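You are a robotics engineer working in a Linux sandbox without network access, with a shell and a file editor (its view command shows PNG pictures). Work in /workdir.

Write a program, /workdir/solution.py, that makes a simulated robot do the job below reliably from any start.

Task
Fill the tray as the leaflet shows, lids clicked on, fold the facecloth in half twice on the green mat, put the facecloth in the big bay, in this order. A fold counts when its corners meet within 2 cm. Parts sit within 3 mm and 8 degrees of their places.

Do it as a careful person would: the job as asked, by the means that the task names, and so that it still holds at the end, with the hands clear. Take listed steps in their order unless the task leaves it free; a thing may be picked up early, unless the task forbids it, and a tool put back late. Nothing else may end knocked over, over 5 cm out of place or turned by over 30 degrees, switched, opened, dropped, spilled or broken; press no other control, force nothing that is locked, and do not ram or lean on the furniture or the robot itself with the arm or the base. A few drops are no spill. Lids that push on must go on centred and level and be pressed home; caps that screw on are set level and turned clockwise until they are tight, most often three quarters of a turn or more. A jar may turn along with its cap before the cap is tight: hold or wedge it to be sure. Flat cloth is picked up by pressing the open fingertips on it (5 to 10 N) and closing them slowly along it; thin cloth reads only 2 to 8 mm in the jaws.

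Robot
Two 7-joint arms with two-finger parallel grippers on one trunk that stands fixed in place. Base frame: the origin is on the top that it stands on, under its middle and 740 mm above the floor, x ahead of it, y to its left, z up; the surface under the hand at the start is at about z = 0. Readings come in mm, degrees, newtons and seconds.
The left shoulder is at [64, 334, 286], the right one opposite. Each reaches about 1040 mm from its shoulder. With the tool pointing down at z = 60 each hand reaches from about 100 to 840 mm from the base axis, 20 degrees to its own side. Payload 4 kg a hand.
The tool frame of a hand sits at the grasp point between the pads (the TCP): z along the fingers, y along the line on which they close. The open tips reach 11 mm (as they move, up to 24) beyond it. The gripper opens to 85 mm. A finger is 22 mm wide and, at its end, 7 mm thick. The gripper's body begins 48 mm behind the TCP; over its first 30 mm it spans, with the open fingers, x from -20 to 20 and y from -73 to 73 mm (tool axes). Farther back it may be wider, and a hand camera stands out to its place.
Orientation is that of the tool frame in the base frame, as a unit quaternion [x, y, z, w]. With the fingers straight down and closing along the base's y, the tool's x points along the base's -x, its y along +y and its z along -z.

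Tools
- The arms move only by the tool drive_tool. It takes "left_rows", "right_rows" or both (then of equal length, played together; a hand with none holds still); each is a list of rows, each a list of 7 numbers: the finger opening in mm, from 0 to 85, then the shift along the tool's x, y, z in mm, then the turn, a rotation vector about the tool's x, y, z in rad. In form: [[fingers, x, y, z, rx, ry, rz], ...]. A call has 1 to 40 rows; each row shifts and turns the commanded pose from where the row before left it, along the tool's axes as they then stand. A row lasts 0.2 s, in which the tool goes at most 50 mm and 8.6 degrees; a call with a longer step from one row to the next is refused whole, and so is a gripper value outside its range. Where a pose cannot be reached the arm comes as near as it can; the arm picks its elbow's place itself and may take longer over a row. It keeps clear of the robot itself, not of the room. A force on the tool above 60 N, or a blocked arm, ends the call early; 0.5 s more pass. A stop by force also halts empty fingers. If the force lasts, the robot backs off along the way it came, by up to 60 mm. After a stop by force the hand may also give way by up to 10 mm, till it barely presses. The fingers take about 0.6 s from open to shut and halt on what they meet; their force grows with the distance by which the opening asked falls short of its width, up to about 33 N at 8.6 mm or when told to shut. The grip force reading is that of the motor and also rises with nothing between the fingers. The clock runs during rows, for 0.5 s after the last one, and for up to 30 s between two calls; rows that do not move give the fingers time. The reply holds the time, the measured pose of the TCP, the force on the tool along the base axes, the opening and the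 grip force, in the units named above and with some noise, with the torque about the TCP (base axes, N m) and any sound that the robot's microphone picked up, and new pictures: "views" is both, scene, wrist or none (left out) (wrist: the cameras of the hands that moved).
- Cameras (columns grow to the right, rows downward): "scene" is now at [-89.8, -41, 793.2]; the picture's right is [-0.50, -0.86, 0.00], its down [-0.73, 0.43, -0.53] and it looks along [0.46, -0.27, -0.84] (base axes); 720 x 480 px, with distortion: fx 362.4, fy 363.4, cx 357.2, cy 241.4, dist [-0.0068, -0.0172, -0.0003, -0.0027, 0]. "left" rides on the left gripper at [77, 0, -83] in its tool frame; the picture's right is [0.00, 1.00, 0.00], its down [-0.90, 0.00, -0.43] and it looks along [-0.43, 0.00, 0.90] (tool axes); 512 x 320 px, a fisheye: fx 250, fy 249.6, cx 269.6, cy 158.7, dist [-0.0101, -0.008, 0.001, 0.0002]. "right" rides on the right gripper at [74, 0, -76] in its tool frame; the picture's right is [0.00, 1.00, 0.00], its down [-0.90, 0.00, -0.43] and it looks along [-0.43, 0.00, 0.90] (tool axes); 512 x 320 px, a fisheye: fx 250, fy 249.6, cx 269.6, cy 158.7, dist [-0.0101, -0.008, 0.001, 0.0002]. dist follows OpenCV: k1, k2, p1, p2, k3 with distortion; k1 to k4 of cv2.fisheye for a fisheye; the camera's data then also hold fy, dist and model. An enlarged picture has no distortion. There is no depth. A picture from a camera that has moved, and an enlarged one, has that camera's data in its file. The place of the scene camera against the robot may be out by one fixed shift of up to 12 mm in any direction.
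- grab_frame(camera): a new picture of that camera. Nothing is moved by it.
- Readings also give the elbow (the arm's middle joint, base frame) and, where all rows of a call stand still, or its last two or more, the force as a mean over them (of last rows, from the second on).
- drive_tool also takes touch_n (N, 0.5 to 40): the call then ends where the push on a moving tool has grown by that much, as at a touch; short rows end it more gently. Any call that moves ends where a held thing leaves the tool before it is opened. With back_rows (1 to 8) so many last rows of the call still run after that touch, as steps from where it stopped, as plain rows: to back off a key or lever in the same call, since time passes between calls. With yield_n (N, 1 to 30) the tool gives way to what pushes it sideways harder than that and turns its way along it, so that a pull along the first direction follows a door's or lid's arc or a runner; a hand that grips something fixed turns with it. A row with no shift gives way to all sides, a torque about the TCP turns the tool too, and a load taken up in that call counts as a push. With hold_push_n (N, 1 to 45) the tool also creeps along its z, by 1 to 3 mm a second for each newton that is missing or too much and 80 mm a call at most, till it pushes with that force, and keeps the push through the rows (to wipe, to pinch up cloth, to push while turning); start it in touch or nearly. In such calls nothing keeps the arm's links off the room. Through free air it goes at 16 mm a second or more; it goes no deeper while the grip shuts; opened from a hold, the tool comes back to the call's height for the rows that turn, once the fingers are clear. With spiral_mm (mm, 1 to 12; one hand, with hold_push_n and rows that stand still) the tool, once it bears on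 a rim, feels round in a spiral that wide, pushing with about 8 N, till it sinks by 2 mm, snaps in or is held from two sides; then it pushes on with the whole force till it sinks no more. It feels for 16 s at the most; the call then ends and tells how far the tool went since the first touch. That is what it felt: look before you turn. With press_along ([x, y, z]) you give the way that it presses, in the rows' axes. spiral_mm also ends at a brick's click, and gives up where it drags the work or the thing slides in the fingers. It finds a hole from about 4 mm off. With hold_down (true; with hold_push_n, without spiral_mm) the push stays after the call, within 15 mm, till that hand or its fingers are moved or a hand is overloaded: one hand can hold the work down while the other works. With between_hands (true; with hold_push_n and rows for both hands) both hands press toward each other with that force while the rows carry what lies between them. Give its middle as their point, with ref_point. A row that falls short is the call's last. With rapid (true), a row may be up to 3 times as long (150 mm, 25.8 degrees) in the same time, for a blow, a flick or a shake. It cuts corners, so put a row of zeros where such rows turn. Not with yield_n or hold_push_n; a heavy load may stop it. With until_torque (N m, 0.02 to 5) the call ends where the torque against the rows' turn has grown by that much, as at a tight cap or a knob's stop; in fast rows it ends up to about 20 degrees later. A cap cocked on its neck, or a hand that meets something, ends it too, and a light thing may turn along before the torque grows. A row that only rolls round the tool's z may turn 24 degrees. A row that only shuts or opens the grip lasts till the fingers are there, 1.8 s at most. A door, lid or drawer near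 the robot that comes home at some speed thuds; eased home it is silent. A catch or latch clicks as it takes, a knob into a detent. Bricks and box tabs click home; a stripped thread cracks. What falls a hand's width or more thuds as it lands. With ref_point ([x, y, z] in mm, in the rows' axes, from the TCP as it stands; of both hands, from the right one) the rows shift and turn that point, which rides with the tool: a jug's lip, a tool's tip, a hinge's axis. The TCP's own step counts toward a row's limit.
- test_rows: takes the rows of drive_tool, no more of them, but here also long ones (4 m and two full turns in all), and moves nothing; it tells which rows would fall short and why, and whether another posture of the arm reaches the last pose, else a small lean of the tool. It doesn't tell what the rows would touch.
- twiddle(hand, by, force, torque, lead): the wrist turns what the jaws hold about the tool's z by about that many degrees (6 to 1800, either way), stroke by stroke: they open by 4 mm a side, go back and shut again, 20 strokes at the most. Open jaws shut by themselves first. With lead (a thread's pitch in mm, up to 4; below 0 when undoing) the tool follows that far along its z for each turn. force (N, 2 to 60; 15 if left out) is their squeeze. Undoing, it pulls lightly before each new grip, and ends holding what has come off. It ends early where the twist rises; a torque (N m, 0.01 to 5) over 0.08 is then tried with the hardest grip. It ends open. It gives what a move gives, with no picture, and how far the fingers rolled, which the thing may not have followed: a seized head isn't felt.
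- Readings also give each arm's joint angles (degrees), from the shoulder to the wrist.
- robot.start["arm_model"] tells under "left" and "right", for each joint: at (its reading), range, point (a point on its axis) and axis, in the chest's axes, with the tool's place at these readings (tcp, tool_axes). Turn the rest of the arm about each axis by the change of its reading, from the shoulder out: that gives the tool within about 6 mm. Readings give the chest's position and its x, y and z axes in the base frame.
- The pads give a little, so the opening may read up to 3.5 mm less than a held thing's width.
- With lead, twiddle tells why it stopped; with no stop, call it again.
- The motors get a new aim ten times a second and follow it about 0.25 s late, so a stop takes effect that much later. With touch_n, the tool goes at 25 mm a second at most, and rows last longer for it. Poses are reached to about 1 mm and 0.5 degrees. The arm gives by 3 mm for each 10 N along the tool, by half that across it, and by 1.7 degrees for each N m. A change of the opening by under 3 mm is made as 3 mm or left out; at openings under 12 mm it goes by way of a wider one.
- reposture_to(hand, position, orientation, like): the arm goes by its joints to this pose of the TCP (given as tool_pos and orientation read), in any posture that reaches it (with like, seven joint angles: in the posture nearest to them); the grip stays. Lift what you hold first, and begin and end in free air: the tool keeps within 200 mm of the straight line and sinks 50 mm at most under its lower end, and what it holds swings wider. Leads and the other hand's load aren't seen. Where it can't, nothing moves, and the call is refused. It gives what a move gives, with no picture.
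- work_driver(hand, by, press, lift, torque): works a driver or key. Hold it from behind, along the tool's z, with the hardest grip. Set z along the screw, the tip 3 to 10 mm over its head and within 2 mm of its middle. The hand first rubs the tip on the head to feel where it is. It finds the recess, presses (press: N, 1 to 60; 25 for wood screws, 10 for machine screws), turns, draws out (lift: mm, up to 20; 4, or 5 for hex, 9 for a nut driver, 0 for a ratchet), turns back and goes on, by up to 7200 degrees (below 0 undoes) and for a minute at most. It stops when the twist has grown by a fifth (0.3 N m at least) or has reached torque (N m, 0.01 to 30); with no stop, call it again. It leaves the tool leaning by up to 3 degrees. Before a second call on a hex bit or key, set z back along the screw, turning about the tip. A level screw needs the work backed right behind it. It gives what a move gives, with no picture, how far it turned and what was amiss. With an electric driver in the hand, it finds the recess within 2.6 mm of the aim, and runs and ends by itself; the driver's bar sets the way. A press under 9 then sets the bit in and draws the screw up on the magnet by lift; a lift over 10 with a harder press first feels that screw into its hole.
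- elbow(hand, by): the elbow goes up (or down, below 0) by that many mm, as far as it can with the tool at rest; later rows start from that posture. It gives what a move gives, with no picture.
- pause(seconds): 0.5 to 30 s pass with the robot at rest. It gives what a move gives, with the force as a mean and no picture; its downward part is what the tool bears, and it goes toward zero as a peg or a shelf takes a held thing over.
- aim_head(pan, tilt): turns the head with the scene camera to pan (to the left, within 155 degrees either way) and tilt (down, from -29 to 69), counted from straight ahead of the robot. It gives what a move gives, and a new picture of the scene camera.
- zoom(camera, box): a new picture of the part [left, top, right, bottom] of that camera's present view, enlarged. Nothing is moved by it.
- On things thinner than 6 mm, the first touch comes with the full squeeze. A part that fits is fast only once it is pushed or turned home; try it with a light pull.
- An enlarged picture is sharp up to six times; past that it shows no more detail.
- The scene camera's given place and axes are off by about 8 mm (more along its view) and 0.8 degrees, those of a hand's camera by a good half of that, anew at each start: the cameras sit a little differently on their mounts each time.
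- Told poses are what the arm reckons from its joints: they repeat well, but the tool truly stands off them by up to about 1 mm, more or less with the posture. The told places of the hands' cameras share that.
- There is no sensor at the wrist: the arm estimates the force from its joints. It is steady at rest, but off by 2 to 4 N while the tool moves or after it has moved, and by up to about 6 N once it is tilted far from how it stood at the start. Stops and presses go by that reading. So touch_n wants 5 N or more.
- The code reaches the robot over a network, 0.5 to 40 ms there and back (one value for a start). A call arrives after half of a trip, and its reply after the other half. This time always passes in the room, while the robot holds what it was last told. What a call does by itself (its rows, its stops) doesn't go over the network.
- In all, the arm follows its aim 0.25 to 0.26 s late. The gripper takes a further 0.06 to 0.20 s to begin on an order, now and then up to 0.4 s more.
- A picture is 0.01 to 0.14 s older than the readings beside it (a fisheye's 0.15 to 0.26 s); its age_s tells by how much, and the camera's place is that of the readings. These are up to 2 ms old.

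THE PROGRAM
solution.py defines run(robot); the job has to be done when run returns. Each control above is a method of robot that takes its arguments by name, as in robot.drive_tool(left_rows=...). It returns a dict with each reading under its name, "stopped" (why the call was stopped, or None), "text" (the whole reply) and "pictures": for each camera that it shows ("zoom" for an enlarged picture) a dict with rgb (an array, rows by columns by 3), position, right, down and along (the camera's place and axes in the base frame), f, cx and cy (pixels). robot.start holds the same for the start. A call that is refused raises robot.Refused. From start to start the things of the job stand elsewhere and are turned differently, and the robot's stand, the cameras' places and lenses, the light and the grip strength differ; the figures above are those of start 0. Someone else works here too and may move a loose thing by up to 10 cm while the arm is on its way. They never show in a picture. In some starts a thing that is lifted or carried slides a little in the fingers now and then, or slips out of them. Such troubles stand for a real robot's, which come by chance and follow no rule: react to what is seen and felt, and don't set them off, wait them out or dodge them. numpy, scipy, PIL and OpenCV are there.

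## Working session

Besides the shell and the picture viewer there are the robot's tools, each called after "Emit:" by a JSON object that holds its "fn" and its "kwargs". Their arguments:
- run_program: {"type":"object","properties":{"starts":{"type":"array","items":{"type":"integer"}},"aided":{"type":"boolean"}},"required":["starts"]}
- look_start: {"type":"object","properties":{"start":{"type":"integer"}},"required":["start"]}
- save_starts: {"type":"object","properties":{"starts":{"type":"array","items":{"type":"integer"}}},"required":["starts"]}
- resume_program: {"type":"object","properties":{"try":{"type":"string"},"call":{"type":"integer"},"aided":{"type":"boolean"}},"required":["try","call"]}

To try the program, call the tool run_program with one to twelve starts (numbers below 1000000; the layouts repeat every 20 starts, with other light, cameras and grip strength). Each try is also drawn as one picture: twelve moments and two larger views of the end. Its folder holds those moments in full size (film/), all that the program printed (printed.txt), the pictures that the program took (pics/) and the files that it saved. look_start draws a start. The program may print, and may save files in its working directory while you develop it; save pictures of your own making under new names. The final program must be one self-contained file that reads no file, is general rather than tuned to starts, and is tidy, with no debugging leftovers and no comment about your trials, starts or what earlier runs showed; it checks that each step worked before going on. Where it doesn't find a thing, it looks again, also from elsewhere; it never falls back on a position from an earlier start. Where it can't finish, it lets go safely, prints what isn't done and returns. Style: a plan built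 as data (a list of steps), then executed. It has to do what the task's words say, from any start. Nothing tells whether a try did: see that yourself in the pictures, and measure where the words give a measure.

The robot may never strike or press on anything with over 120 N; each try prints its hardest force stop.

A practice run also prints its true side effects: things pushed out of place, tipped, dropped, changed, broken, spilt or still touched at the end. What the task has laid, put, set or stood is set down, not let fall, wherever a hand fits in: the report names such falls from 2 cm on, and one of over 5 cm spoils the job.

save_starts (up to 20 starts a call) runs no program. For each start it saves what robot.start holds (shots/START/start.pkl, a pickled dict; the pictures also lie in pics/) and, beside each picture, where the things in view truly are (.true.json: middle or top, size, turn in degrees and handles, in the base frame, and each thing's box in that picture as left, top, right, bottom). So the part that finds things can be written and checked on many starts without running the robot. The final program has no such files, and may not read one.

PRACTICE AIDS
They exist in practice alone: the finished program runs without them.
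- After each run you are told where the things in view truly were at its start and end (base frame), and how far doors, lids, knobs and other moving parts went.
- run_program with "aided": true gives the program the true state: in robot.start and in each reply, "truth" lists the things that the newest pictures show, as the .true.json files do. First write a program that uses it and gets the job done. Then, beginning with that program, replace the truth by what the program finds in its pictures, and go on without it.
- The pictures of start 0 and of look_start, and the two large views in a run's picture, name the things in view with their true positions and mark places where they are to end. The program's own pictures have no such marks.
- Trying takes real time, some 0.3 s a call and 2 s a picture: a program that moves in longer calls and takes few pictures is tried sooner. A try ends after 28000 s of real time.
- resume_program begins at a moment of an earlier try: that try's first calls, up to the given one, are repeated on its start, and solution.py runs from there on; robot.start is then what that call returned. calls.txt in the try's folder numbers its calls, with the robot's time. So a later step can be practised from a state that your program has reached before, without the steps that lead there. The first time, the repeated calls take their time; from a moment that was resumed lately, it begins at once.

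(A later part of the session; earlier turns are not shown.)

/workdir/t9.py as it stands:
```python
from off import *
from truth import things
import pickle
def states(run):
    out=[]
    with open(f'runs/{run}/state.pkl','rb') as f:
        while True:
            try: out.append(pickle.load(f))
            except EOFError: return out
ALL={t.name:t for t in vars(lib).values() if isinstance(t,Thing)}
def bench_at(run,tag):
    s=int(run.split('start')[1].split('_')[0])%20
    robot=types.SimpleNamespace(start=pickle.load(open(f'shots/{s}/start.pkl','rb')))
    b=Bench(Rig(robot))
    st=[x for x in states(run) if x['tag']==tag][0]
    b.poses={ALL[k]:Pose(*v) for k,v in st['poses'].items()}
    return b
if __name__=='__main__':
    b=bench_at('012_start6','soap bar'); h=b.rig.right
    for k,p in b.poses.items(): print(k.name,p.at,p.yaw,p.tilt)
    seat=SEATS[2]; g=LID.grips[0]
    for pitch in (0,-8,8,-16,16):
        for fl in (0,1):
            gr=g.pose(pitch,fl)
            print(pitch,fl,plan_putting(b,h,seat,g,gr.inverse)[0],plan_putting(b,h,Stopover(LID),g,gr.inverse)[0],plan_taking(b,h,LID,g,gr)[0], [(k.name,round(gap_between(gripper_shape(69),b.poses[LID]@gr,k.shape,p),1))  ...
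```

```bash
cd /workdir && cat src/e_bench.py
```

```text
# ---------------------------------------------------------------- what stands where

LOOKOUT_HEIGHT = 300.0
SEEN = 0.45
LOOSE_THINGS = (HOLDER, CASE, LID, BRUSH_CAP, TUBE, BALM, BALM_CAP, SOAP)


class Relief:
    """The height of what stands on the table, each thing widened by a margin."""
    CELL, ORIGIN, CELLS = 3.0, np.array([-400.0, -1200.0]), 600

    def __init__(self, bodies, margin):
        heights = np.zeros((self.CELLS, self.CELLS), np.float32)
        for shape, pose in bodies:
            for solid in shape.solids:
                cells = self.cells(pose @ solid.corners)
                window = tuple(slice(max(low - 1, 0), high + 1) for low, high in zip(cells.min(0), cells.max(0)))
                ground = np.insert(np.stack(np.mgrid[window], -1) * self.CELL + self.ORIGIN, 2, 0, -1)
                entry = solid.entry(pose.inverse @ ground, pose.inverse @ at_height(pose.at, 1e5), -self.CELL / 2)
                heights[window] = np.maximum(heights[window], 1e5 * (1 - entry))
        self.heights = cv2.dilate(heights, disc(round(margin / self.CELL)))

    def cells(self, points):
        return np.clip(np.rint((points[..., :2] - self.ORIGIN) / self.CELL), 0, self.CELLS - 1).astype(int)

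    def lift(self, points):
        """For each row of points, how far it must rise to be above everything."""
        cells = self.cells(points)
        return (self.heights[cells[..., 0], cells[..., 1]] - points[..., 2]).max(-1)


def plan_route(bench, hand, goal, load):
    """Poses that lead to the goal. A load goes round things rather than high over them, and keeps to the tray."""
    start, margin = hand.pose, 9 if load else 18
    relief = Relief(bench.others(MAT) + hand.other.bodies(), margin)
    cloud = [gripper_shape(round(opening)).crust for opening in {hand.width, max(hand.fingers, hand.width)}]
    cloud = np.vstack([*cloud, hand.wrist.crust[::2], *([load[1] @ load[0].shape.crust] if load else [])])
    shares = np.linspace(0, 1, 49)
    turns = [hand.between(start, goal)[0](share).axes for share in shares]
    vias = (start.at + goal.at) / 2 + grid(160, 80)
    if load:
        vias = np.vstack([vias[len(vias) // 2], bench.poses[TRAY] @ (grid(160, 40) * [1, 0.85, 0] + [100, -25, 0])])
    vias[:, 2] = (start.at[2] + goal.at[2]) / 2
    tracks = []
    for via in vias:
        bend = np.clip(round(48 * norm(via - start.at) / (norm(via - start.at) + norm(goal.at - via) + 1e-6)), 1, 47)
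        tracks.append(np.vstack([np.linspace(start.at, via, bend, endpoint=False), np.linspace(via, goal.at, 49 - bend)]))
    tracks = np.array(tracks)
    lifts = np.transpose([relief.lift(tracks[:, k, None] + cloud @ axes.T) for k, axes in enumerate(turns)]) + margin + 2
    routes = []
    for track, lift in zip(tracks, lifts if load else np.maximum(lifts, 0)):
        steps = np.r_[0, np.linalg.norm(np.diff(track[:, :2], axis=0), axis=1) + start.angle_to(goal) / 48]
        ramps = 1.5 * np.abs(steps.cumsum() - steps.cumsum()[:, None])
        track[:, 2] = (ndimage.maximum_filter1d(track[:, 2] + lift, 3) - ramps).max(1)
        climb = np.abs(np.diff(np.r_[start.at[2], track[:, 2], goal.at[2]])).sum()
        cost = steps.sum() + climb + 20 * max(track[:, 2].max() - max(420, start.at[2], goal.at[2]), 0)
        if load:
            beside_tray = np.any(np.abs(bench.poses[TRAY].inverse @ track)[:, :2] > [90, 150], 1)
            cost += steps @ ((track[:, 2] + (goal @ load[1]).at[2] - goal.at[2]).clip(0) * (1 + 2 * beside_tray)) / 15
        routes.append((cost, track))
    routes = [[Pose(*entry) for entry in zip(track, turns)] for _, track in sorted(routes, key=lambda r: r[0])[:12]]
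    route = next((r for r in routes if all(hand.slack(hand.drawn_in(pose)) > -4 for pose in r[::4])), routes[0])
    return [hand.drawn_in(pose) for pose in thinned([start, *route, goal])[1:-1]] + [goal]


def thinned(poses, tolerance=2.0):
    """Leaves out the poses that lie on the straight way between their neighbours."""
    points = np.array([[*pose.at, 0] for pose in poses])
    points[1:, 3] = np.cumsum([a.angle_to(b) for a, b in itertools.pairwise(poses)])
    offsets, span = points - points[0], points[-1] - points[0]
    misses = np.linalg.norm(offsets - np.clip(offsets @ unit(span), 0, norm(span))[:, None] * unit(span), axis=1)
    if misses.max() < tolerance:
        return [poses[0], poses[-1]]
    return thinned(poses[:misses.argmax() + 1]) + thinned(poses[misses.argmax():])[1:]


class Bench:
    """The robot's knowledge of the table: the pose at which each thing was last seen."""

    def __init__(self, rig):
        self.rig = rig
        self.poses = {MAST: Pose(), ARM_FOOT: Pose(at_height(rig.right.shoulder, 0))}
        self.carriers = {}

    def note(self, thing, pose):
        """Notes a new pose; what stands in the thing has gone along with it."""
        for rider, carrier in self.carriers.items():
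            if carrier is thing:
                self.poses[rider] = pose @ self.poses[thing].inverse @ self.poses[rider]
        self.poses[thing] = pose

    def others(self, *without):
        return [(thing.shape, pose) for thing, pose in self.poses.items() if thing not in without]

    def gap(self, shape, pose, without=(), limit=25.0):
        for other in self.others(*without):
            limit = gap_between(shape, pose, *other, limit)
        return limit

    def hand_gap(self, hand, pose, opening, without=(), limit=25.0):
        gripper = gripper_shape(round(opening))
        for shape, spare in ((gripper, 0), (hand.wrist, 2)):
            limit = min(limit + spare, (pose @ shape.corners)[:, 2].min())
            limit = self.gap(shape, pose, without, limit) - spare
        return limit

    def travel(self, hand, goal, load=None, speed=FAST, rest=2):
        """Takes the hand to a pose past whatever stands between; `load` is a held thing with its pose in the hand."""
        return hand.move(*plan_route(self, hand, goal, load), speed=speed, rest=rest)

    def look_from(self, hand, point, facing=None):
        self.travel(hand, hand.leaned(point, hand.outward(point) if facing is None else facing))
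        return hand.look()

    def spot(self, views, thing, middle, reach, ways=None, needed=SEEN):
        """Searches the views for a thing and notes its pose; tells whether it was there."""
        tolerance = max(1.0, thing.shape.radius / 60)
        ways = ways or turned_ways(thing, Pose(), 0, thing.period)
        own = [thing, *(rider for rider, carrier in self.carriers.items() if carrier is thing)]
        likely = (pose for pose in search(views, thing, at_height(middle, 0), reach, ways)
                  if thing is MAT or self.gap(thing.shape, pose.raised(2), own, 0) > -3)
        poses = [refine(views, thing.shape, pose, 4 * tolerance) for pose in itertools.islice(likely, 5)]
        scores = [match(views, thing, pose, tolerance=tolerance, screens=self.others(*own))[0] for pose in poses]
        log('spot', thing.name, *['%.2f' % s for s in scores], poses and terr(self.rig, thing, poses[np.argmax(scores)]))
        if max(scores, default=0) < needed:
            return False
        self.note(thing, poses[np.argmax(scores)])
        return True


def balance_colours(view, points):
    """Sets the camera's table tint from points of which most lie on the bare table."""
    pixels = view.project(points)
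    values = sample(tints(view.rgb), pixels[view.frames(pixels)])
    for radius in (0.15, 0.08, 0.05):
        near = values[np.linalg.norm((values - view.table_tint) * [1, 1, 0.12], axis=1) < radius]
        if len(near) > 20:
            view.table_tint[:] = np.median(near, 0)
    view.memo.clear()


def calibrate(views, tray, tray_known=False):
    """Corrects the camera's mount on the tray; returns the tray's pose and how well the pictures support it."""
    mount, fits = views[0].mount, []
    for shape, depth in itertools.product((TRAY.shape, Shape(*RINGS)), (0, -9, 9)):
        mount[:] = [0, 0, depth, 0, 0, 0]
        pose, _ = fit_mount(views, shape, tray, (24, 16, 8), tray_known)
        fits.append((*fit_mount(views, TRAY.shape, pose, (6, 4, 3, 2, 1, 1), tray_known), mount.copy()))
    pose, support, mount[:] = max(fits, key=lambda fit: fit[1])
    return pose, support


def find_tray(bench):
    """Finds the tray, and corrects the right camera's mount on its seats."""
    hand = bench.rig.right
    first = hand.outward(hand.pose.at)
    for swing in (0, 30, -30, 60, 90):
        view = bench.look_from(hand, at_height(hand.shoulder + toward(first + swing) * 430, LOOKOUT_HEIGHT + 30))
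        if bench.spot([view], TRAY, view.on_level(view.middle, 0), 250):
            middle = bench.poses[TRAY].at
            view = bench.look_from(hand, middle + toward(hand.outward(middle)) * 50 + UP * (LOOKOUT_HEIGHT + 30))
            balance_colours(view, middle + grid(260, 12))
            if bench.spot([view], TRAY, middle, 150):
                break
    else:
        raise StepFailed("the tray was not found")
    for _ in range(3):
        seats, views = bench.poses[TRAY] @ [0, -100, 15], []
        for roll, height in ((0, 170), (100, 160), (95, 110), (0, 100), (-95, 110)):
            hand.move(Pose(seats + UP * height, hand_axes(hand.outward(seats) + roll)), rest=2)
            views.append(hand.look(seats, 115))
        bench.poses[TRAY], support = calibrate(views, bench.poses[TRAY])
        log('mount', hand.mount, support, bench.poses[TRAY].at, bench.poses[TRAY].yaw, hand.table_tint * 100)
        if support > 0.5:
            return
    raise StepFailed("the tray's seats could not be measured")


def find_leaflet(bench):
    """Finds the leaflet, so that the hands keep clear of it."""
    hand, tray = bench.rig.right, bench.poses[TRAY]
    views, facing_tray = [], turned_ways(LEAFLET, Pose(), tray.yaw - 45, tray.yaw + 45)
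    for gaze in (115, 70, 150, 35):
        away = tray.yaw + gaze + 180
        facing = hand.outward(tray.at) + np.clip(wrap(away - hand.outward(tray.at)), -120, 120)
        bench.travel(hand, Pose(tray @ [0, -40, LOOKOUT_HEIGHT], hand_axes(facing, 35, away)))
        views.append(hand.look())
        if len(views) > 1 and bench.spot(views, LEAFLET, tray @ [0, 330, 0], 130 * len(views), facing_tray, 0.36):
            return
    raise StepFailed("the leaflet was not found")


def post_watcher(bench):
    """Sets the left hand where its camera sees the tray's seats from the side, and corrects that camera's mount."""
    hand, tray = bench.rig.left, bench.poses[TRAY]
    seats = tray @ [0, -100, 20]
    gaze = hand.outward(seats)
    for point in ([-270, 120, 170], [-250, 100, 200]):
        bench.travel(hand, Pose(tray @ point, hand_axes(gaze - 120, -24, gaze)), rest=3)
        views = [hand.look(tray.at, 260), hand.look(seats, 125), hand.look(tray @ [55, -100, 20], 65)]
        balance_colours(views[0], tray @ [260, 0, 0] + grid(150, 10))
        _, support = calibrate(views, tray, tray_known=True)
        log('watcher', hand.mount, support, hand.table_tint * 100, hand.reading('joint angles'))
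        if support > 0.4:
            return
    raise StepFailed("the left camera could not be set on the tray")


def survey(bench, facing_change=0):
    hand, tray = bench.rig.right, bench.poses[TRAY]
    lookouts = [tray @ [x, y, LOOKOUT_HEIGHT] for x, y in ((150, 110), (330, 110), (330, -110), (150, -130))]
    return [bench.look_from(hand, point, hand.outward(point) + facing_change) for point in lookouts]


def note_holder(bench, views):
    """The holder's ring is at the end where the toothbrush stands."""
    ways = [bench.poses[HOLDER] @ standing(0, 0, 0, yaw) for yaw in (0, 180)]
    pose = max(ways, key=lambda way: match(views, BRUSH, way @ standing(0, -62, 8), grid(6, 2), 2).max())
    pose = refine(views, HOLDER.shape, pose, 5)
    bench.poses.update({HOLDER: pose, BRUSH: pose @ standing(0, -62, 8), COMB: pose @ standing(0, 27, 8, 90)})
    bench.carriers.update({BRUSH: HOLDER, COMB: HOLDER})


def find_parts(bench):
    middle = bench.poses[TRAY] @ [250, 20, 0]
    for facing_change in (0, 70, -70):
        views = survey(bench, facing_change)
        missing = [thing for thing in LOOSE_THINGS
                   if thing not in bench.poses and not bench.spot(views, thing, middle, 270 + abs(facing_change))]
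        if HOLDER in bench.poses and BRUSH not in bench.poses:
            note_holder(bench, views)
        if not missing:
            return
    raise StepFailed("not found: " + ", ".join(thing.name for thing in missing))


def find_again(bench, thing):
    """Looks for a thing that is no longer where it was seen: first around that place, then everywhere."""
    hand, last = bench.rig.right, bench.poses[thing].at
    bench.carriers.pop(thing, None)
    views = []
    for roll in (-70, 70):
        facing = hand.outward(last) + roll
        views.append(bench.look_from(hand, at_height(last + toward(facing) * 40, LOOKOUT_HEIGHT), facing))
    ways = [way for z in (0, 8) for way in turned_ways(thing, standing(0, 0, z), 0, thing.period)]
    if not bench.spot(views, thing, last, 170, ways) and not bench.spot(views + survey(bench), thing, last, 400, ways):
        raise StepFailed(f"the {thing.name} was not found again")


def has_left(bench, view, thing):
    """Whether the view plainly shows the thing's noted place without it."""
    pose = bench.poses[thing]
    points = pose @ thing.shape.cloud[::5]
    screens = bench.others(thing, TRAY)
    shown = tally(view, open_pixels(view)[None], points[unscreened(view, points, screens), None])[1].sum() / len(points)
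    return shown > 0.7 and match([view], thing, pose, grid(4, 2), 2, screens).max() < 0.3


def keep_track(bench, view):
    """Finds anew the loose things that this view shows to have been moved; tells whether there were any."""
    moved = [thing for thing in LOOSE_THINGS
             if thing in bench.poses and thing not in bench.carriers and has_left(bench, view, thing)]
    for thing in moved:
        log('  MOVED', thing.name, terr(bench.rig, thing, bench.poses[thing]))
        find_again(bench, thing)
    return bool(moved)
```

```bash
cd /workdir && cat src/f_parts.py; cat dev/e6.py t15.py cl.sh off.py
```

```text
# ---------------------------------------------------------------- putting parts in their places

@dataclass(frozen=True)
class Seat:
    """Where a part belongs on another thing, how far it slides in, and whether it clicks home."""
    part: Thing
    base: Thing
    place: Pose
    depth: float
    clicks: bool = False
    fall: float = 0.0

    def goals(self, bench):
        return self.part.alike(bench.poses[self.base] @ self.place)


class Stopover(Seat):
    """A place in the big bay where a part is set down, turned any way, to be gripped anew."""

    def __init__(self, part):
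        super().__init__(part, TRAY, standing(0, 63, 8), depth=12, fall=4)

    def goals(self, bench):
        return [bench.poses[TRAY] @ self.place @ standing(0, 0, 0, yaw) for yaw in range(0, 360, 30)]


def opened(grip, spare):
    return min(85.0, max(13.0, grip.width + 2 * spare))


def strain(bench, hand, tool, opening, part, room):
    """How awkward a pose of the hand is; infinite where it is out of reach or hits something."""
    if hand.slack(tool.raised(15)) < 5:
        return np.inf
    gap = room
    for height in (0, 25, 50):
        gap = bench.hand_gap(hand, tool.raised(height), opening, [part], gap)
        if gap < -0.5:
            return np.inf
    return 40 * (1 - gap / room) ** 2 + 20 * max(0.6 - gap, 0) + max(abs(hand.roll(tool)) - 60, 0) * 0.05


def release_height(bench, hand, tool, opening, seat):
    """How far above its place the part must be let go for the fingers to have room."""
    return next((h for h in np.arange(0, seat.fall, 0.5)
                 if bench.hand_gap(hand, tool.raised(h), opening, [seat.part], 2) > 1.3), seat.fall)


def plan_putting(bench, hand, seat, grip, held):
    """The strain and the hand's pose for seating a part that it holds in this way."""
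    tools = [goal @ held.inverse for goal in seat.goals(bench)]
    tools = [tool.raised(release_height(bench, hand, tool, opened(grip, 2.5), seat)) for tool in tools]
    return min(((strain(bench, hand, tool, opened(grip, 2.5), seat.part, 6), tool) for tool in tools),
               key=lambda option: option[0])


def plan_taking(bench, hand, part, grip, grasp, best=np.inf):
    """The strain, the hand's pose and its opening for taking a part; where it is tight, the hand may lean or rise."""
    choice = None, None
    for pose in part.alike(bench.poses[part]):
        tips = pose @ grasp @ Pose((0, 0, tip_reach(grip.width) - 6))
        for lean in (0, 3, -3, 6, -6, 9, -9, 12, -12) if part.period else (0,):
            leaning = tips @ Pose(axes=turn([np.radians(lean), 0, 0])) @ tips.inverse @ pose @ grasp
            for spare, rise, cost in ((6, 0, 0), (2.5, 0, 14), (2, 3, 25)):
                tool, opening = leaning.raised(rise), opened(grip, spare + abs(lean) * 0.1)
                cost += 3 * abs(lean) + 0.03 * abs(hand.roll(tool) - hand.roll(hand.pose))
                if cost < best:
                    cost += strain(bench, hand, tool, opening, part, 10)
                if cost < best:
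                    best, choice = cost, (tool, opening)
    return best, *choice


def plan_grasp(bench, hand, seat):
    """The strain, the grip, its pose on the part, and the hand's pose and opening that suit taking and seating best."""
    best, choice = np.inf, (None,) * 4
    for pitch in sorted(range(-36, 37, 4), key=abs):
        for (rank, grip), flipped in itertools.product(enumerate(seat.part.grips), {False, bool(seat.part.period)}):
            grasp, cost = grip.pose(pitch, flipped), abs(pitch) + 6 * rank
            if cost < best:
                cost += plan_putting(bench, hand, seat, grip, grasp.inverse)[0]
            if cost < best:
                taking, tool, opening = plan_taking(bench, hand, seat.part, grip, grasp, best - cost)
                if tool:
                    best, choice = cost + taking, (grip, grasp, tool, opening)
    return best, *choice


def measure(bench, views, thing, reach, play=ON_TABLE, screens=()):
    """Refines a thing's noted pose in close views; tells whether it is still there."""
    pose, screens = bench.poses[thing], [*screens, *bench.others(thing)]
    starts = [pose @ standing(0, 0, 0, yaw) for yaw in ((0, -4, 4) if thing.period and reach > 3 else (0,))]
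    poses = [refine(views, thing.shape, start, reach, play, screens, Pose(pose.at)) for start in starts]
    scores = [match(views[-1:], thing, found, screens=screens)[0] for found in poses]
    log('  measure', thing.name, max(scores), off(poses[np.argmax(scores)], pose), terr(bench.rig, thing, poses[np.argmax(scores)]))
    if max(scores) < SEEN:
        return False
    bench.note(thing, poses[np.argmax(scores)])
    return True


def close_look(hand, thing, pose, spare=12):
    return hand.look(pose @ thing.shape.middle, thing.shape.radius + spare)


def both_look(rig, thing, pose, spare):
    return [close_look(hand, thing, pose, spare) for hand in (rig.left, rig.right)]


def pose_in_hand(bench, views, part, held):
    """Measures how the part sits in the fingers, starting from how it sat before."""
    tool, screens = views[-1].tool, bench.others()
    pads, expected = tool @ Pose((0, 0, tip_reach(views[-1].opening) - 6)), tool @ held
    slides = grid(16, 2)[:, [0, 2, 1]] @ pads.axes.T
    swung = [pads @ Pose(axes=turn([0, np.radians(a), 0])) @ pads.inverse @ expected for a in range(-30, 31, 3)]
    scores = np.array([match(views, part, pose, slides, 1.5, screens) for pose in swung])
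    which, slide = np.unravel_index(scores.argmax(), scores.shape)
    poses = [refine(views, part.shape, pose, 2, (3, 1, 3, 2, 3, 2), screens, pads)
             for pose in (expected, swung[which].shifted(slides[slide]))]
    kept, slid = (match(views, part, pose, tolerance=0.5, screens=screens)[0] for pose in poses)
    log('  in hand', views[-1].opening, kept, slid, off(pads.inverse @ poses[int(slid > kept + 0.02)], pads.inverse @ expected), terr(bench.rig, part, poses[int(slid > kept + 0.02)]))
    return tool.inverse @ poses[int(slid > kept + 0.02)] if max(kept, slid) > 0.35 else held


class Slipped(Exception):
    """What the hand held has left it."""


def check_hold(hand, grip):
    if hand.width < max(0.8, grip.width - 8.5):
        raise Slipped


def take(bench, hand, seat):
    """Grips the part; returns the grip and the part's pose in the hand, or None if that has to be tried anew."""
    part = seat.part
    in_holder = bench.carriers.get(part) is HOLDER
    mark = HOLDER if part is COMB and in_holder else part
    play = LOOSE if mark in bench.carriers else ON_TABLE
    top = (bench.poses[part] @ part.shape.corners)[:, 2].max()
    views = []
    for clearance, spare, reach in ((70, 38, 6), (32, 0, 1.5)):
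        _, grip, grasp, tool, opening = plan_grasp(bench, hand, seat)
        if tool is None:
            raise StepFailed(f"the {part.name} cannot be gripped where it lies")
        hand.fingers = min(opening + spare, 85.0)
        bench.travel(hand, hand.drawn_in(tool.raised(top + clearance - tool.at[2])))
        if keep_track(bench, hand.look()):
            return None
        views.append(close_look(hand, mark, bench.poses[mark]))
        relative = bench.poses[part].inverse @ tool.at
        if not measure(bench, views, mark, reach, play):
            find_again(bench, HOLDER if in_holder else part)
            return None
    tool = Pose(bench.poses[part] @ relative, tool.axes)
    above = hand.pose
    hand.move(tool, speed=SLOW, touch_n=8)
    if norm(hand.pose.at - tool.at) < 3:
        hand.settle_at(tool, 0.5)
        hand.set_fingers(max(0.0, grip.width - 12), rows=4, rest=2)
        if max(0.8, grip.width - 8.5) < hand.width < grip.width + 5:
            del bench.poses[part]
            bench.carriers.pop(part, None)
            return grip, grasp.inverse
        hand.set_fingers(opening)
    log('  MISSED', hand.pose.at - tool.at, hand.width)
    hand.move(above, speed=STEADY)
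    return None


def track_tray(bench, screens=()):
    """Measures the tray, which is loose, with both cameras; tells whether it is about where it was."""
    rig, last = bench.rig, bench.poses[TRAY]
    views = [hand.look(last @ [0, -100, 20], 125) for hand in (rig.right, rig.left)]
    hidden_by = [*screens, *bench.others(TRAY)]
    turned = [last @ standing(0, -100) @ standing(0, 0, 0, yaw) @ standing(0, 100) for yaw in (0, -2, 2)]
    scores = np.array([match(views, TRAY, pose, grid(12, 1), 1.2, hidden_by) for pose in turned])
    which, slide = np.unravel_index(scores.argmax(), scores.shape)
    bench.note(TRAY, turned[which].shifted(grid(12, 1)[slide]))
    found = measure(bench, views, TRAY, 1.5, screens=screens)
    log('  tray', scores.max(), off(bench.poses[TRAY], last))
    if found and norm(bench.poses[TRAY].at - last.at) < 4:
        return True
    if not bench.spot([rig.left.look(last.at, 300), rig.right.look()], TRAY, last.at, 130):
        raise StepFailed("the tray was not found again")
    return False


def slide_in(hand, seat, tool, fall, feel_round):
    """Lowers the part into its seat by feel; tells whether it went all the way."""
    def short():
        return hand.pose.at[2] - tool.at[2] - fall > (6 if seat.clicks else 2)

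    clicks = hand.rig.clicks
    hand.settle_at(tool.raised(seat.depth + 5), 0.3)
    for force in (7, 9, 12):
        reply = hand.move(tool.raised(fall or -0.4 * force), speed=SLOW, touch_n=force)
        log('  down', bool(reply["stopped"]), fall, hand.pose.at - tool.at, hand.force, hand.rig.clicks - clicks)
        if not short():
            break
    if short() and feel_round:
        hand.press_down(10, 3, spiral_mm=2)
        log('  SPIRAL', hand.pose.at - tool.at, hand.force)
    for force in (14, 27):
        if seat.clicks and hand.rig.clicks == clicks and not short():
            hand.move(tool.raised(-0.4 * force), speed=SLOW, touch_n=force)
            log('  press', hand.pose.at - tool.at, hand.force, hand.rig.clicks - clicks)
    return not short()


def put(bench, hand, seat, grip, held):
    """Carries the held part to its seat, or to a stopover if the seat does not suit, and lets it go there."""
    part = seat.part
    for attempt in range(7):
        check_hold(hand, grip)
        cost, tool = plan_putting(bench, hand, seat, grip, held)
        if attempt == 4 or not np.isfinite(cost):
            seat = Stopover(part)
            cost, tool = plan_putting(bench, hand, seat, grip, held)
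        bench.travel(hand, tool.raised(seat.depth + 12), (part, held), CARRYING)
        check_hold(hand, grip)
        views = both_look(bench.rig, part, hand.pose.raised(-10) @ held, 25)
        held = pose_in_hand(bench, views, part, held)
        load = [(part.shape, hand.pose @ held)]
        if not track_tray(bench, load) or (
                seat.base is not TRAY and not measure(bench, views[::-1], seat.base, 1.5, IN_SEAT, load)):
            continue
        aimed = min((goal @ held.inverse for goal in seat.goals(bench)), key=tool.angle_to)
        if aimed.angle_to(tool) > 12 or not np.isfinite(plan_putting(bench, hand, seat, grip, held)[0]):
            continue
        if slide_in(hand, seat, aimed, release_height(bench, hand, aimed, opened(grip, 2.5), seat), attempt > 1):
            bench.poses[part], bench.carriers[part] = aimed @ held, TRAY
            hand.set_fingers(opened(grip, 2.5), rows=2)
            hand.shift(UP * (part.shape.size[2] - grip.tips[2] + 15), speed=STEADY)
            return
        hand.move(aimed.raised(seat.depth + 12), speed=SLOW)
    raise StepFailed(f"the {part.name} could not be set down")


def is_seated(bench, hand, seat):
    """Looks whether the part sits in its place."""
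    part = seat.part
    if norm(bench.poses[part].at - seat.goals(bench)[0].at) > 20:
        return False
    hand.shift(UP * 45, fingers=60, rest=2)
    if not measure(bench, both_look(bench.rig, part, bench.poses[part], 15), part, 2.5, LOOSE):
        return False
    pose = bench.poses[part]
    goal = min(seat.goals(bench), key=pose.angle_to)
    log('  seated', off(pose, goal))
    return norm(pose @ part.shape.middle - goal @ part.shape.middle) < 2.4 and (
        pose.angle_to(goal) if part.period else pose.tilt) < 6


def put_in_place(bench, seat):
    hand, part = bench.rig.right, seat.part
    for _ in range(4):
        log(part.name, NCALL[0], bench.rig.readings['t'])
        direct = plan_grasp(bench, hand, seat)[0]
        via = Stopover(part)
        target = via if direct > 50 and plan_grasp(bench, hand, via)[0] + 45 < direct else seat
        log('  plan', direct, target is via)
        taken = take(bench, hand, target)
        if taken:
            try:
                put(bench, hand, target, *taken)
            except Slipped:
                log('  looks', hand.look().n, bench.rig.left.look(hand.pose.at, 200).n)
                log('  SLIPPED', hand.pose.at, truth(bench.rig, part.name))
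                bench.poses[part] = standing(*hand.pose.at[:2])
                hand.shift(UP * 60, fingers=85)
                find_again(bench, part)
                continue
            if is_seated(bench, hand, seat):
                return
    raise StepFailed(f"the {part.name} does not sit in its place")


SEATS = [
    Seat(CASE, TRAY, standing(-48, -120, 8), 7),
    Seat(SOAP, CASE, standing(0, 0, 4), 15, fall=9),
    Seat(LID, CASE, standing(0, 0, 10), 17, clicks=True),
    Seat(COMB, TRAY, standing(-44, -57, 8), 12),
    Seat(BRUSH, TRAY, standing(72, -66, 8), 26),
    Seat(BRUSH_CAP, BRUSH, standing(0, 0, 60), 59, clicks=True),
    Seat(TUBE, TRAY, standing(72, -132, 8), 14),
    Seat(BALM, TRAY, standing(30, -100, 8), 12),
    Seat(BALM_CAP, BALM, standing(0, 0, 34), 18, clicks=True),
]
def run(robot):
    bench=Bench(Rig(robot)); h=bench.rig.right; bad=[]
    try:
        for f in (find_tray,find_leaflet,find_parts,post_watcher):
            TAG[0]=f.__name__; f(bench); log(f.__name__,bench.rig.readings['t'],time.time()-T0)
        save(bench,'found')
        for s in SEATS:
            TAG[0]=s.part.name
            if s.base in bad: continue
            try: put_in_place(bench,s)
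            except StepFailed as e: log('FAILED',e); bad.append(s.part)
            save(bench,s.part.name)
    except Exception: log(traceback.format_exc())
    log('END',bench.rig.readings['t'],time.time()-T0)
from t9 import *
def ortho(b,v,s=None,level=3,box=(-260,260,-130,260),truth=True):
    a=np.stack(np.meshgrid(np.arange(box[0],box[1]),np.arange(box[3],box[2],-1)),-1).astype(float)
    im=sample(v.rgb,v.project(b.poses[MAT]@np.insert(a,2,level,-1)))[:,:,::-1].copy()
    px=lambda p:np.int32(np.stack([p[...,0]-box[0],box[3]-p[...,1]],-1))
    if s:
        for p in px(s.outline[::4]): cv2.circle(im,p.tolist(),0,(255,255,0))
        for t in s.tips: cv2.line(im,px(t.at).tolist(),px(t.at-t.inward*15).tolist(),(0,255,255)); cv2.putText(im,'%.1f'%t.squareness,px(t.at-t.inward*25).tolist(),0,.45,(0,255,255))
    for t in (v.truth or []) if truth else []:
        if t['name']=='facecloth':
            for c in b.poses[MAT].inverse@np.array(t['own_corners']): cv2.circle(im,px(c).tolist(),5,(255,0,0),1)
    cv2.putText(im,str(v.n),(3,15),0,.5,(0,0,255),2)
    return im
def cbench(run):
    b=bench_at(run,'find_leaflet'); b.poses[MAT]=standing(173,-251,0,-45); return b
if __name__=='__main__':
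    ims=[]
    for arg in sys.argv[2:]:
        run,*ns=arg.split(':'); b=cbench(run)
        for v in load(run):
            if (str(v.n) in ns[0].split(',')) if ns else v.tag in('find_mat','first_fold','second_fold','stow_cloth'): ims.append(ortho(b,v,Spread(b,[v])))
    mont(ims,'v/m.png',int(sys.argv[1]),min(520,1560//int(sys.argv[1])))
# compact cloth log
sed -n '/^find_mat/,$p' runs/$1/log.txt | sed -E 's/T\[\[[^ ]*\]\] //; s/array//g; s/: the force on the tool changed.*tool got//; s/hand out of reach, approached as far as the arm can ://; s/the arm would //; s/ top [0-9.]*//; s/\.0([] ,]|$)/\1/g' | cut -c1-${2:-190}
import pickle,glob,json,sys,types,time
from lib import *
import lib
from mont import mont
np.set_printoptions(precision=2,suppress=True,linewidth=200)
def load(run):
    run=run if run.startswith('/') or run.startswith('runs') else 'runs/'+run
    files=sorted(glob.glob(run+'/pics/*_zoom.png'),key=lambda f:int(f.split('/')[-1].split('_')[0])); recs=[]
    with open(run+'/views.pkl','rb') as f:
        while True:
            try: recs.append(pickle.load(f))
            except EOFError: break
    files=files[-len(recs):] if len(files)>len(recs) else files
    TT={}; out=[]; mounts={'left':np.zeros(6),'right':np.zeros(6)}
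    for r,fn in zip(recs,files):
        v=View.__new__(View); v.__dict__.update(r); v.file=fn
        v.rgb=cv2.imread(fn)[:,:,::-1].copy(); v.tool=Pose(*r['tool']); mounts[r['side']][:]=r['mount']; v.mount=mounts[r['side']]
        v.memo={}; o=r.get('other'); v.other_hand=[(gripper_shape(round(o[2])),Pose(*o[:2])),(wrist_shape(o[3]),Pose(*o[:2]))] if o else []
        if 'table_tint' not in r: v.table_tint=TT.setdefault(r['side'],usual_tint(cv2.imread(run+f'/pics/000_{r["side"]}.png')[:,:,::-1]))
        out.append(v)
    return out
def tpose(v,name,z=None):
    for t in v.truth:
        if t['name']==name:
            c=t.get('centre',t.get('top')); return standing(c[0],c[1],t.get('foot_top_z',[0])[0],t['yaw'])
def draw(v,items,scale=1,sp=0.7):
    im=cv2.resize(v.rgb[:,:,::-1],None,fx=scale,fy=scale,interpolation=cv2.INTER_CUBIC).copy()
    for shape,pose in items:
        p,_=shape.outline(pose.inverse@v.eye,sp)
        for x,y in (v.project(pose@p)+.5)*scale-.5:
            if 0<=x<im.shape[1]-1 and 0<=y<im.shape[0]-1: im[int(round(y)),int(round(x))]=(255,0,255)
    return im
def uv(u,v,z=0): return np.array([(u+v)*.70711,(v-u)*.70711,z])
def touv(p): p=np.asarray(p,float); return np.stack([(p[...,0]-p[...,1])*.70711,(p[...,0]+p[...,1])*.70711,p[...,2]],-1)
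import os
try: os.remove('/workdir/v/m.png')
except OSError: pass
```

```bash
cd /workdir && ./cl.sh 015_start18 170 | head -70; python3 t15.py 3 015_start18; cat mock.py m1.py build.py
```

```text
"""kinematic mock robot for smoke tests; S = the built solution"""
import pickle,numpy as np,os,cv2,importlib.util
from scipy.spatial.transform import Rotation
os.makedirs('/tmp/mock_start2',exist_ok=True); os.chdir('/tmp/mock_start2')
for f in os.listdir('.'): os.remove(f)
spec=importlib.util.spec_from_file_location('S','/workdir/solution.py'); S=importlib.util.module_from_spec(spec); import sys; sys.modules['S']=S; spec.loader.exec_module(S)
class Robot:
    class Refused(Exception): pass
    def __init__(s,paint=None):
        s.start=pickle.load(open('/workdir/shots/2/start.pkl','rb')); s.r={k:v for k,v in s.start.items() if k.startswith(('left_','right_'))}; s.r.update(t=0,stopped=None); s.paint=paint; s.thick=3
    def pose(s,h): return S.Pose(s.r[h+'_tool_pos'],Rotation.from_quat(s.r[h+'_orientation']).as_matrix())
    def drive_tool(s,**a):
        for h in('left','right'):
            p=s.pose(h)
            for row in a.get(h+'_rows',[]):
                assert S.norm(row[1:4])<=50 and np.degrees(S.norm(row[4:]))<=8.6 and 0<=row[0]<=85,row
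                p=p@S.Pose(row[1:4],S.turn(row[4:])); s.r[h+'_width']=max(row[0],s.thick)
            s.r[h+'_tool_pos']=p.at; s.r[h+'_orientation']=Rotation.from_matrix(p.axes).as_quat()
        s.r['t']+=.2*len(a.get('left_rows') or a['right_rows'])+.5
        return dict(s.r)
    def pause(s,seconds): return dict(s.r)
    def zoom(s,camera,box):
        c=s.pose(camera)@getattr(s.rig,camera).camera; im=np.full((512,512,3),(50,85,70),np.uint8); f=200.
        for poly in s.paint():
            L=c.inverse@poly; cv2.fillPoly(im,[np.int32(L[:,:2]/L[:,2:]*f+256)],(210,110,115))
        return dict(s.r,pictures={'zoom':dict(rgb=im,f=f,cx=256,cy=256,position=c.at,right=c.axes[:,0],down=c.axes[:,1],along=c.axes[:,2])})
def bench_at(run,tag,paint):
    r=Robot(paint); b=S.Bench(S.Rig(r)); r.rig=b.rig; ALL={t.name:t for t in vars(S).values() if isinstance(t,S.Thing)}
    with open(f'/workdir/runs/{run}/state.pkl','rb') as f:
        while (st:=pickle.load(f))['tag']!=tag: pass
    b.poses.update({ALL[k]:S.Pose(*v) for k,v in st['poses'].items()}); return b
from mock import *
M=S.standing(173,-251,0,-45)
def paint():
    t=S.TAG[0]; n=S.NCALL[0]
    if t=='first_fold': return [M@(S.rectangle(-100,50,0,140,3) if n<45 else S.rectangle(-140,160,-10,140,3))]
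    return [M@S.rectangle(-140 if t=='second_fold' else 10,160,-10,140,3)]
b=bench_at('014_start2','park_right',paint); b.poses[S.MAT]=M
for f in (S.first_fold,S.second_fold,S.stow_cloth): S.TAG[0]=f.__name__; f(b); print(f.__name__,S.NCALL,b.rig.readings['t'])
import sys,glob,re
src=''.join(open(f).read() for f in sorted(glob.glob('/workdir/src/*.py')))
open('/workdir/lib.py','w').write(src+'\ndef log(*a): print(*a)\n')
if len(sys.argv)>1:
    src+=open('/workdir/dev/common.py').read()+''.join(open(f).read() for f in sys.argv[1:])
else:
    src=''.join(l for l in src.splitlines(True) if not re.match(r'\s*log\(',l))
open('/workdir/solution.py','w').write(src)
compile(src,'solution.py','exec')bash: ./cl.sh: Permission denied
```

View /workdir/start0/pics/000_scene.png

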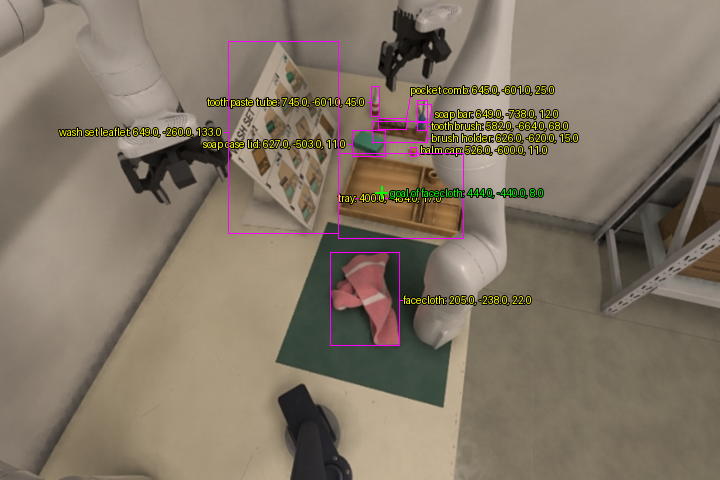

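```bash
cd /workdir && bash cl.sh 015_start18 170 | head -70
```

```text
find_mat 25 66.1 100.89
  see area 0.22 (-167,-38|0.0) (-145,77|0.0) (-123,122|0.3) (-69,112|0.0) (38,47|0.2) (27,19|0.1) (-80,-36|0.0) n27 D[110 60 192 185] open 0.21 
  tip left [-123. 122.] 0.28
  pinch left [178.5 10.7 33.1] 3.2 [-0.4 1.4 7.1]
   lifted 2.8 n33 D[112 65 206 198] open 0.22 l0:45
  see area 0.41 (-226,186|0.1) (-203,256|0.4) (91,200|0.4) (106,134|0.6) (-8,67|0.1) n37 D[228 66 122 175] open 0.41 l0:63
  tip right [106.4 133.7] 0.6
  pinch right [384.5 54.3 30.1] 4 [0. -1.2 7.7]
   lifted 4 n42 D[229 85 140 176] open 0.4 l0:63 r2:16
  taut 334.61 None (([1., -0., -1.]), 2.8) (([-1., -1., -0.]), 4.0) n45 D[276 230 225 221] open 0.17 l0:62 r2:13
  # 46 left  row 13 (row 13: meet the other arm; short by 10 mm and 0 degrees)
  see area 0.34 (253,-77|0.1) (-103,12|0.2) (105,89|0.9) (298,-45|0.0) n50 D[218 178 181 165] open 0.27 r2:13
  tip left [104.7 89.] 0.9
  pinch left [401.2 -23.9 26.8] 4 [0.3 -0.6 7.2]
   lifted 4 n55 D[212 161 182 166] open 0.27 l1:5 r2:13
  taut 210.82 stopped in row 12 (left hand) (([2., -1., -0.]), 3.5) (([-2., 1., 1.]), 4.0) n58 D[251 202 252 289] open 0.13 l1:6 r2:12
  # 59 left  row 13 (row 13: meet the other arm; short by 23 mm and 0 degrees)
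  see area 0.54 (-77,-68|0.3) (-133,118|1.0) (159,83|0.9) (171,-42|0.3) n63 D[134 210 170 287] open 0.52 r2:13
  tip left [-132.7 117.6] 0.96
  pinch left [186.6 14.9 26.9] 0 [1.9 -0.8 7.5]
   lifted 0 n68 D[132 214 173 286] open 0.51 l0:31 r2:13
  see area 0.54 (-78,-68|0.3) (-137,120|0.8) (155,89|0.9) (173,-42|0.2) n70 D[132 214 173 286] open 0.51 r2:13
  tip left [-136.9 120.3] 0.82
  pinch left [182.3 18.8 26.9] 2.8 [-0.2 -1.6 7.3]
   lifted 2.5 n75 D[109 217 175 267] open 0.5 l0:3 r2:13
  STOP 76 stopped in row 11 (left hand): the held thing left the tool; the commanded pose is now the measured one
  # 76 stopped in row 11 (left hand) : the held thing left the tool; the commanded pose is now the measured one
  taut 333.54 None (([1., -1., -1.]), 0.0) (([-0., -1., -1.]), 4.0) n78 D[108 242 255 174] open 0.15 l2:322 r2:12
  # 79 left  row 14 (row 14: meet the other arm; short by 10 mm and 0 degrees)
  see area 0.41 (226,-37|0.0) (137,127|0.0) (114,210|0.9) (271,218|0.1) (307,-40|0.1) n83 D[80 194 172 179] open 0.32 r2:13
  tip left [114.4 210.1] 0.86
  pinch left [432.4 107.6 27.] 0 [0.6 0.1 7.]
   lifted 0 n88 D[81 196 172 181] open 0.32 l0:30 r2:13
  see area 0.41 (227,-39|0.0) (112,210|0.8) (300,-41|0.1) n90 D[81 196 172 181] open 0.32 r2:13
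  tip left [111.7 210.5] 0.84
  pinch left [431.7 109.4 27.] 0.8 [-0.2 0.2 7.5]
  STOP 95 stopped in row 4 (left hand): the held thing left the tool; the commanded pose is now the measured one
  # 95 stopped in row 4 (left hand) : the held thing left the tool; the commanded pose is now the measured one
   lifted 0 n95 D[81 198 173 186] open 0.32 l0:29 r2:13
  see area 0.41 (224,-39|0.0) (110,211|0.8) (272,214|0.1) (298,-36|0.0) n97 D[81 199 174 186] open 0.32 r2:13
  tip left [109.7 210.8] 0.81
  pinch left [429.7 112.2 26.9] 0 [-0.8 0.5 6.6]
   lifted 0 n102 D[84 198 173 194] open 0.32 l0:35 r2:13
  see area 0.41 (100,203|0.9) (273,211|0.2) (304,-39|0.0) n104 D[84 198 173 194] open 0.32 r2:13
  tip left [100.5 203.] 0.9
  pinch left [422.1 104.5 27.] 0 [0.2 -0.6 6.4]
   lifted 0 n109 D[84 197 172 195] open 0.32 l0:30 r2:13
  see area 0.41 (98,206|0.8) (297,-35|0.0) n111 D[84 198 173 195] open 0.32 r2:13
  tip left [98. 206.3] 0.82
  pinch left [418.5 109.1 26.6] 4 [0.2 0.5 6.7]
   lifted 4 n116 D[63 200 168 176] open 0.31 l0:17 r2:13
  taut 332.93 None (([3., -2., 0.]), 3.5) (([-2., -1., 0.]), 4.0) n119 D[249 226 226 255] open 0.2 l0:21 r2:13
  # 120 left  row 14 (row 14: meet the other arm; short by 10 mm and 0 degrees)
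  see area 0.33 (69,-89|0.8) (-94,6|0.0) (108,56|0.4) (290,-34|0.5) (252,-80|0.2) n124 D[183 183 160 209] open 0.3 r2:12
  tip left [108.1 55.6] 0.41
  pinch left [404.3 -55.2 35.6] 4.5 [-0.2 1.3 7.2]
   lifted 4 n132 D[175 146 67 206] open 0.34 l3:35
  see area 0.22 (-223,123|0.0) (-212,229|0.1) (-45,259|0.1) (-74,163|0.0) (-107,116|0.0) (-156,87|0.5) n136 D[90 172 92 97] open 0.25 l0:91
  tip right [-74. 163.] 0
  pinch right [208.2 86.8 32.7] 6.5 [-0.6 0.3 7.4]
   lifted 4.8 n141 D[94 174 93 88] open 0.23 l0:92 r3:17
  taut 169.68 stopped in row 4 (right hand) (([6., -5., -1.]), 3.5) (([-5., 3., -0.]), 4.5) n144 D[147 143 74 244] open 0.17 l0:169 r3:19
  # 145 left  row 12 (row 12: meet the other arm; short by 6 mm and 0 degrees)
  # 147 left  row 2 (row 2: meet the other arm; short by 13 mm and 0 degrees)
  # 147 the right upper arm leant on something, up to 5 N : 
Traceback (most recent call last):
  File "solution.py", line 1839, in run
    TAG[0]=f.__name__; f(bench); log(f.__name__,NCALL[0],bench.rig.readings['t'],time.time()-T0); save(bench,f.__name__)
                       ~^^^^^^^
  File "solution.py", line 1718, in first_fold
```

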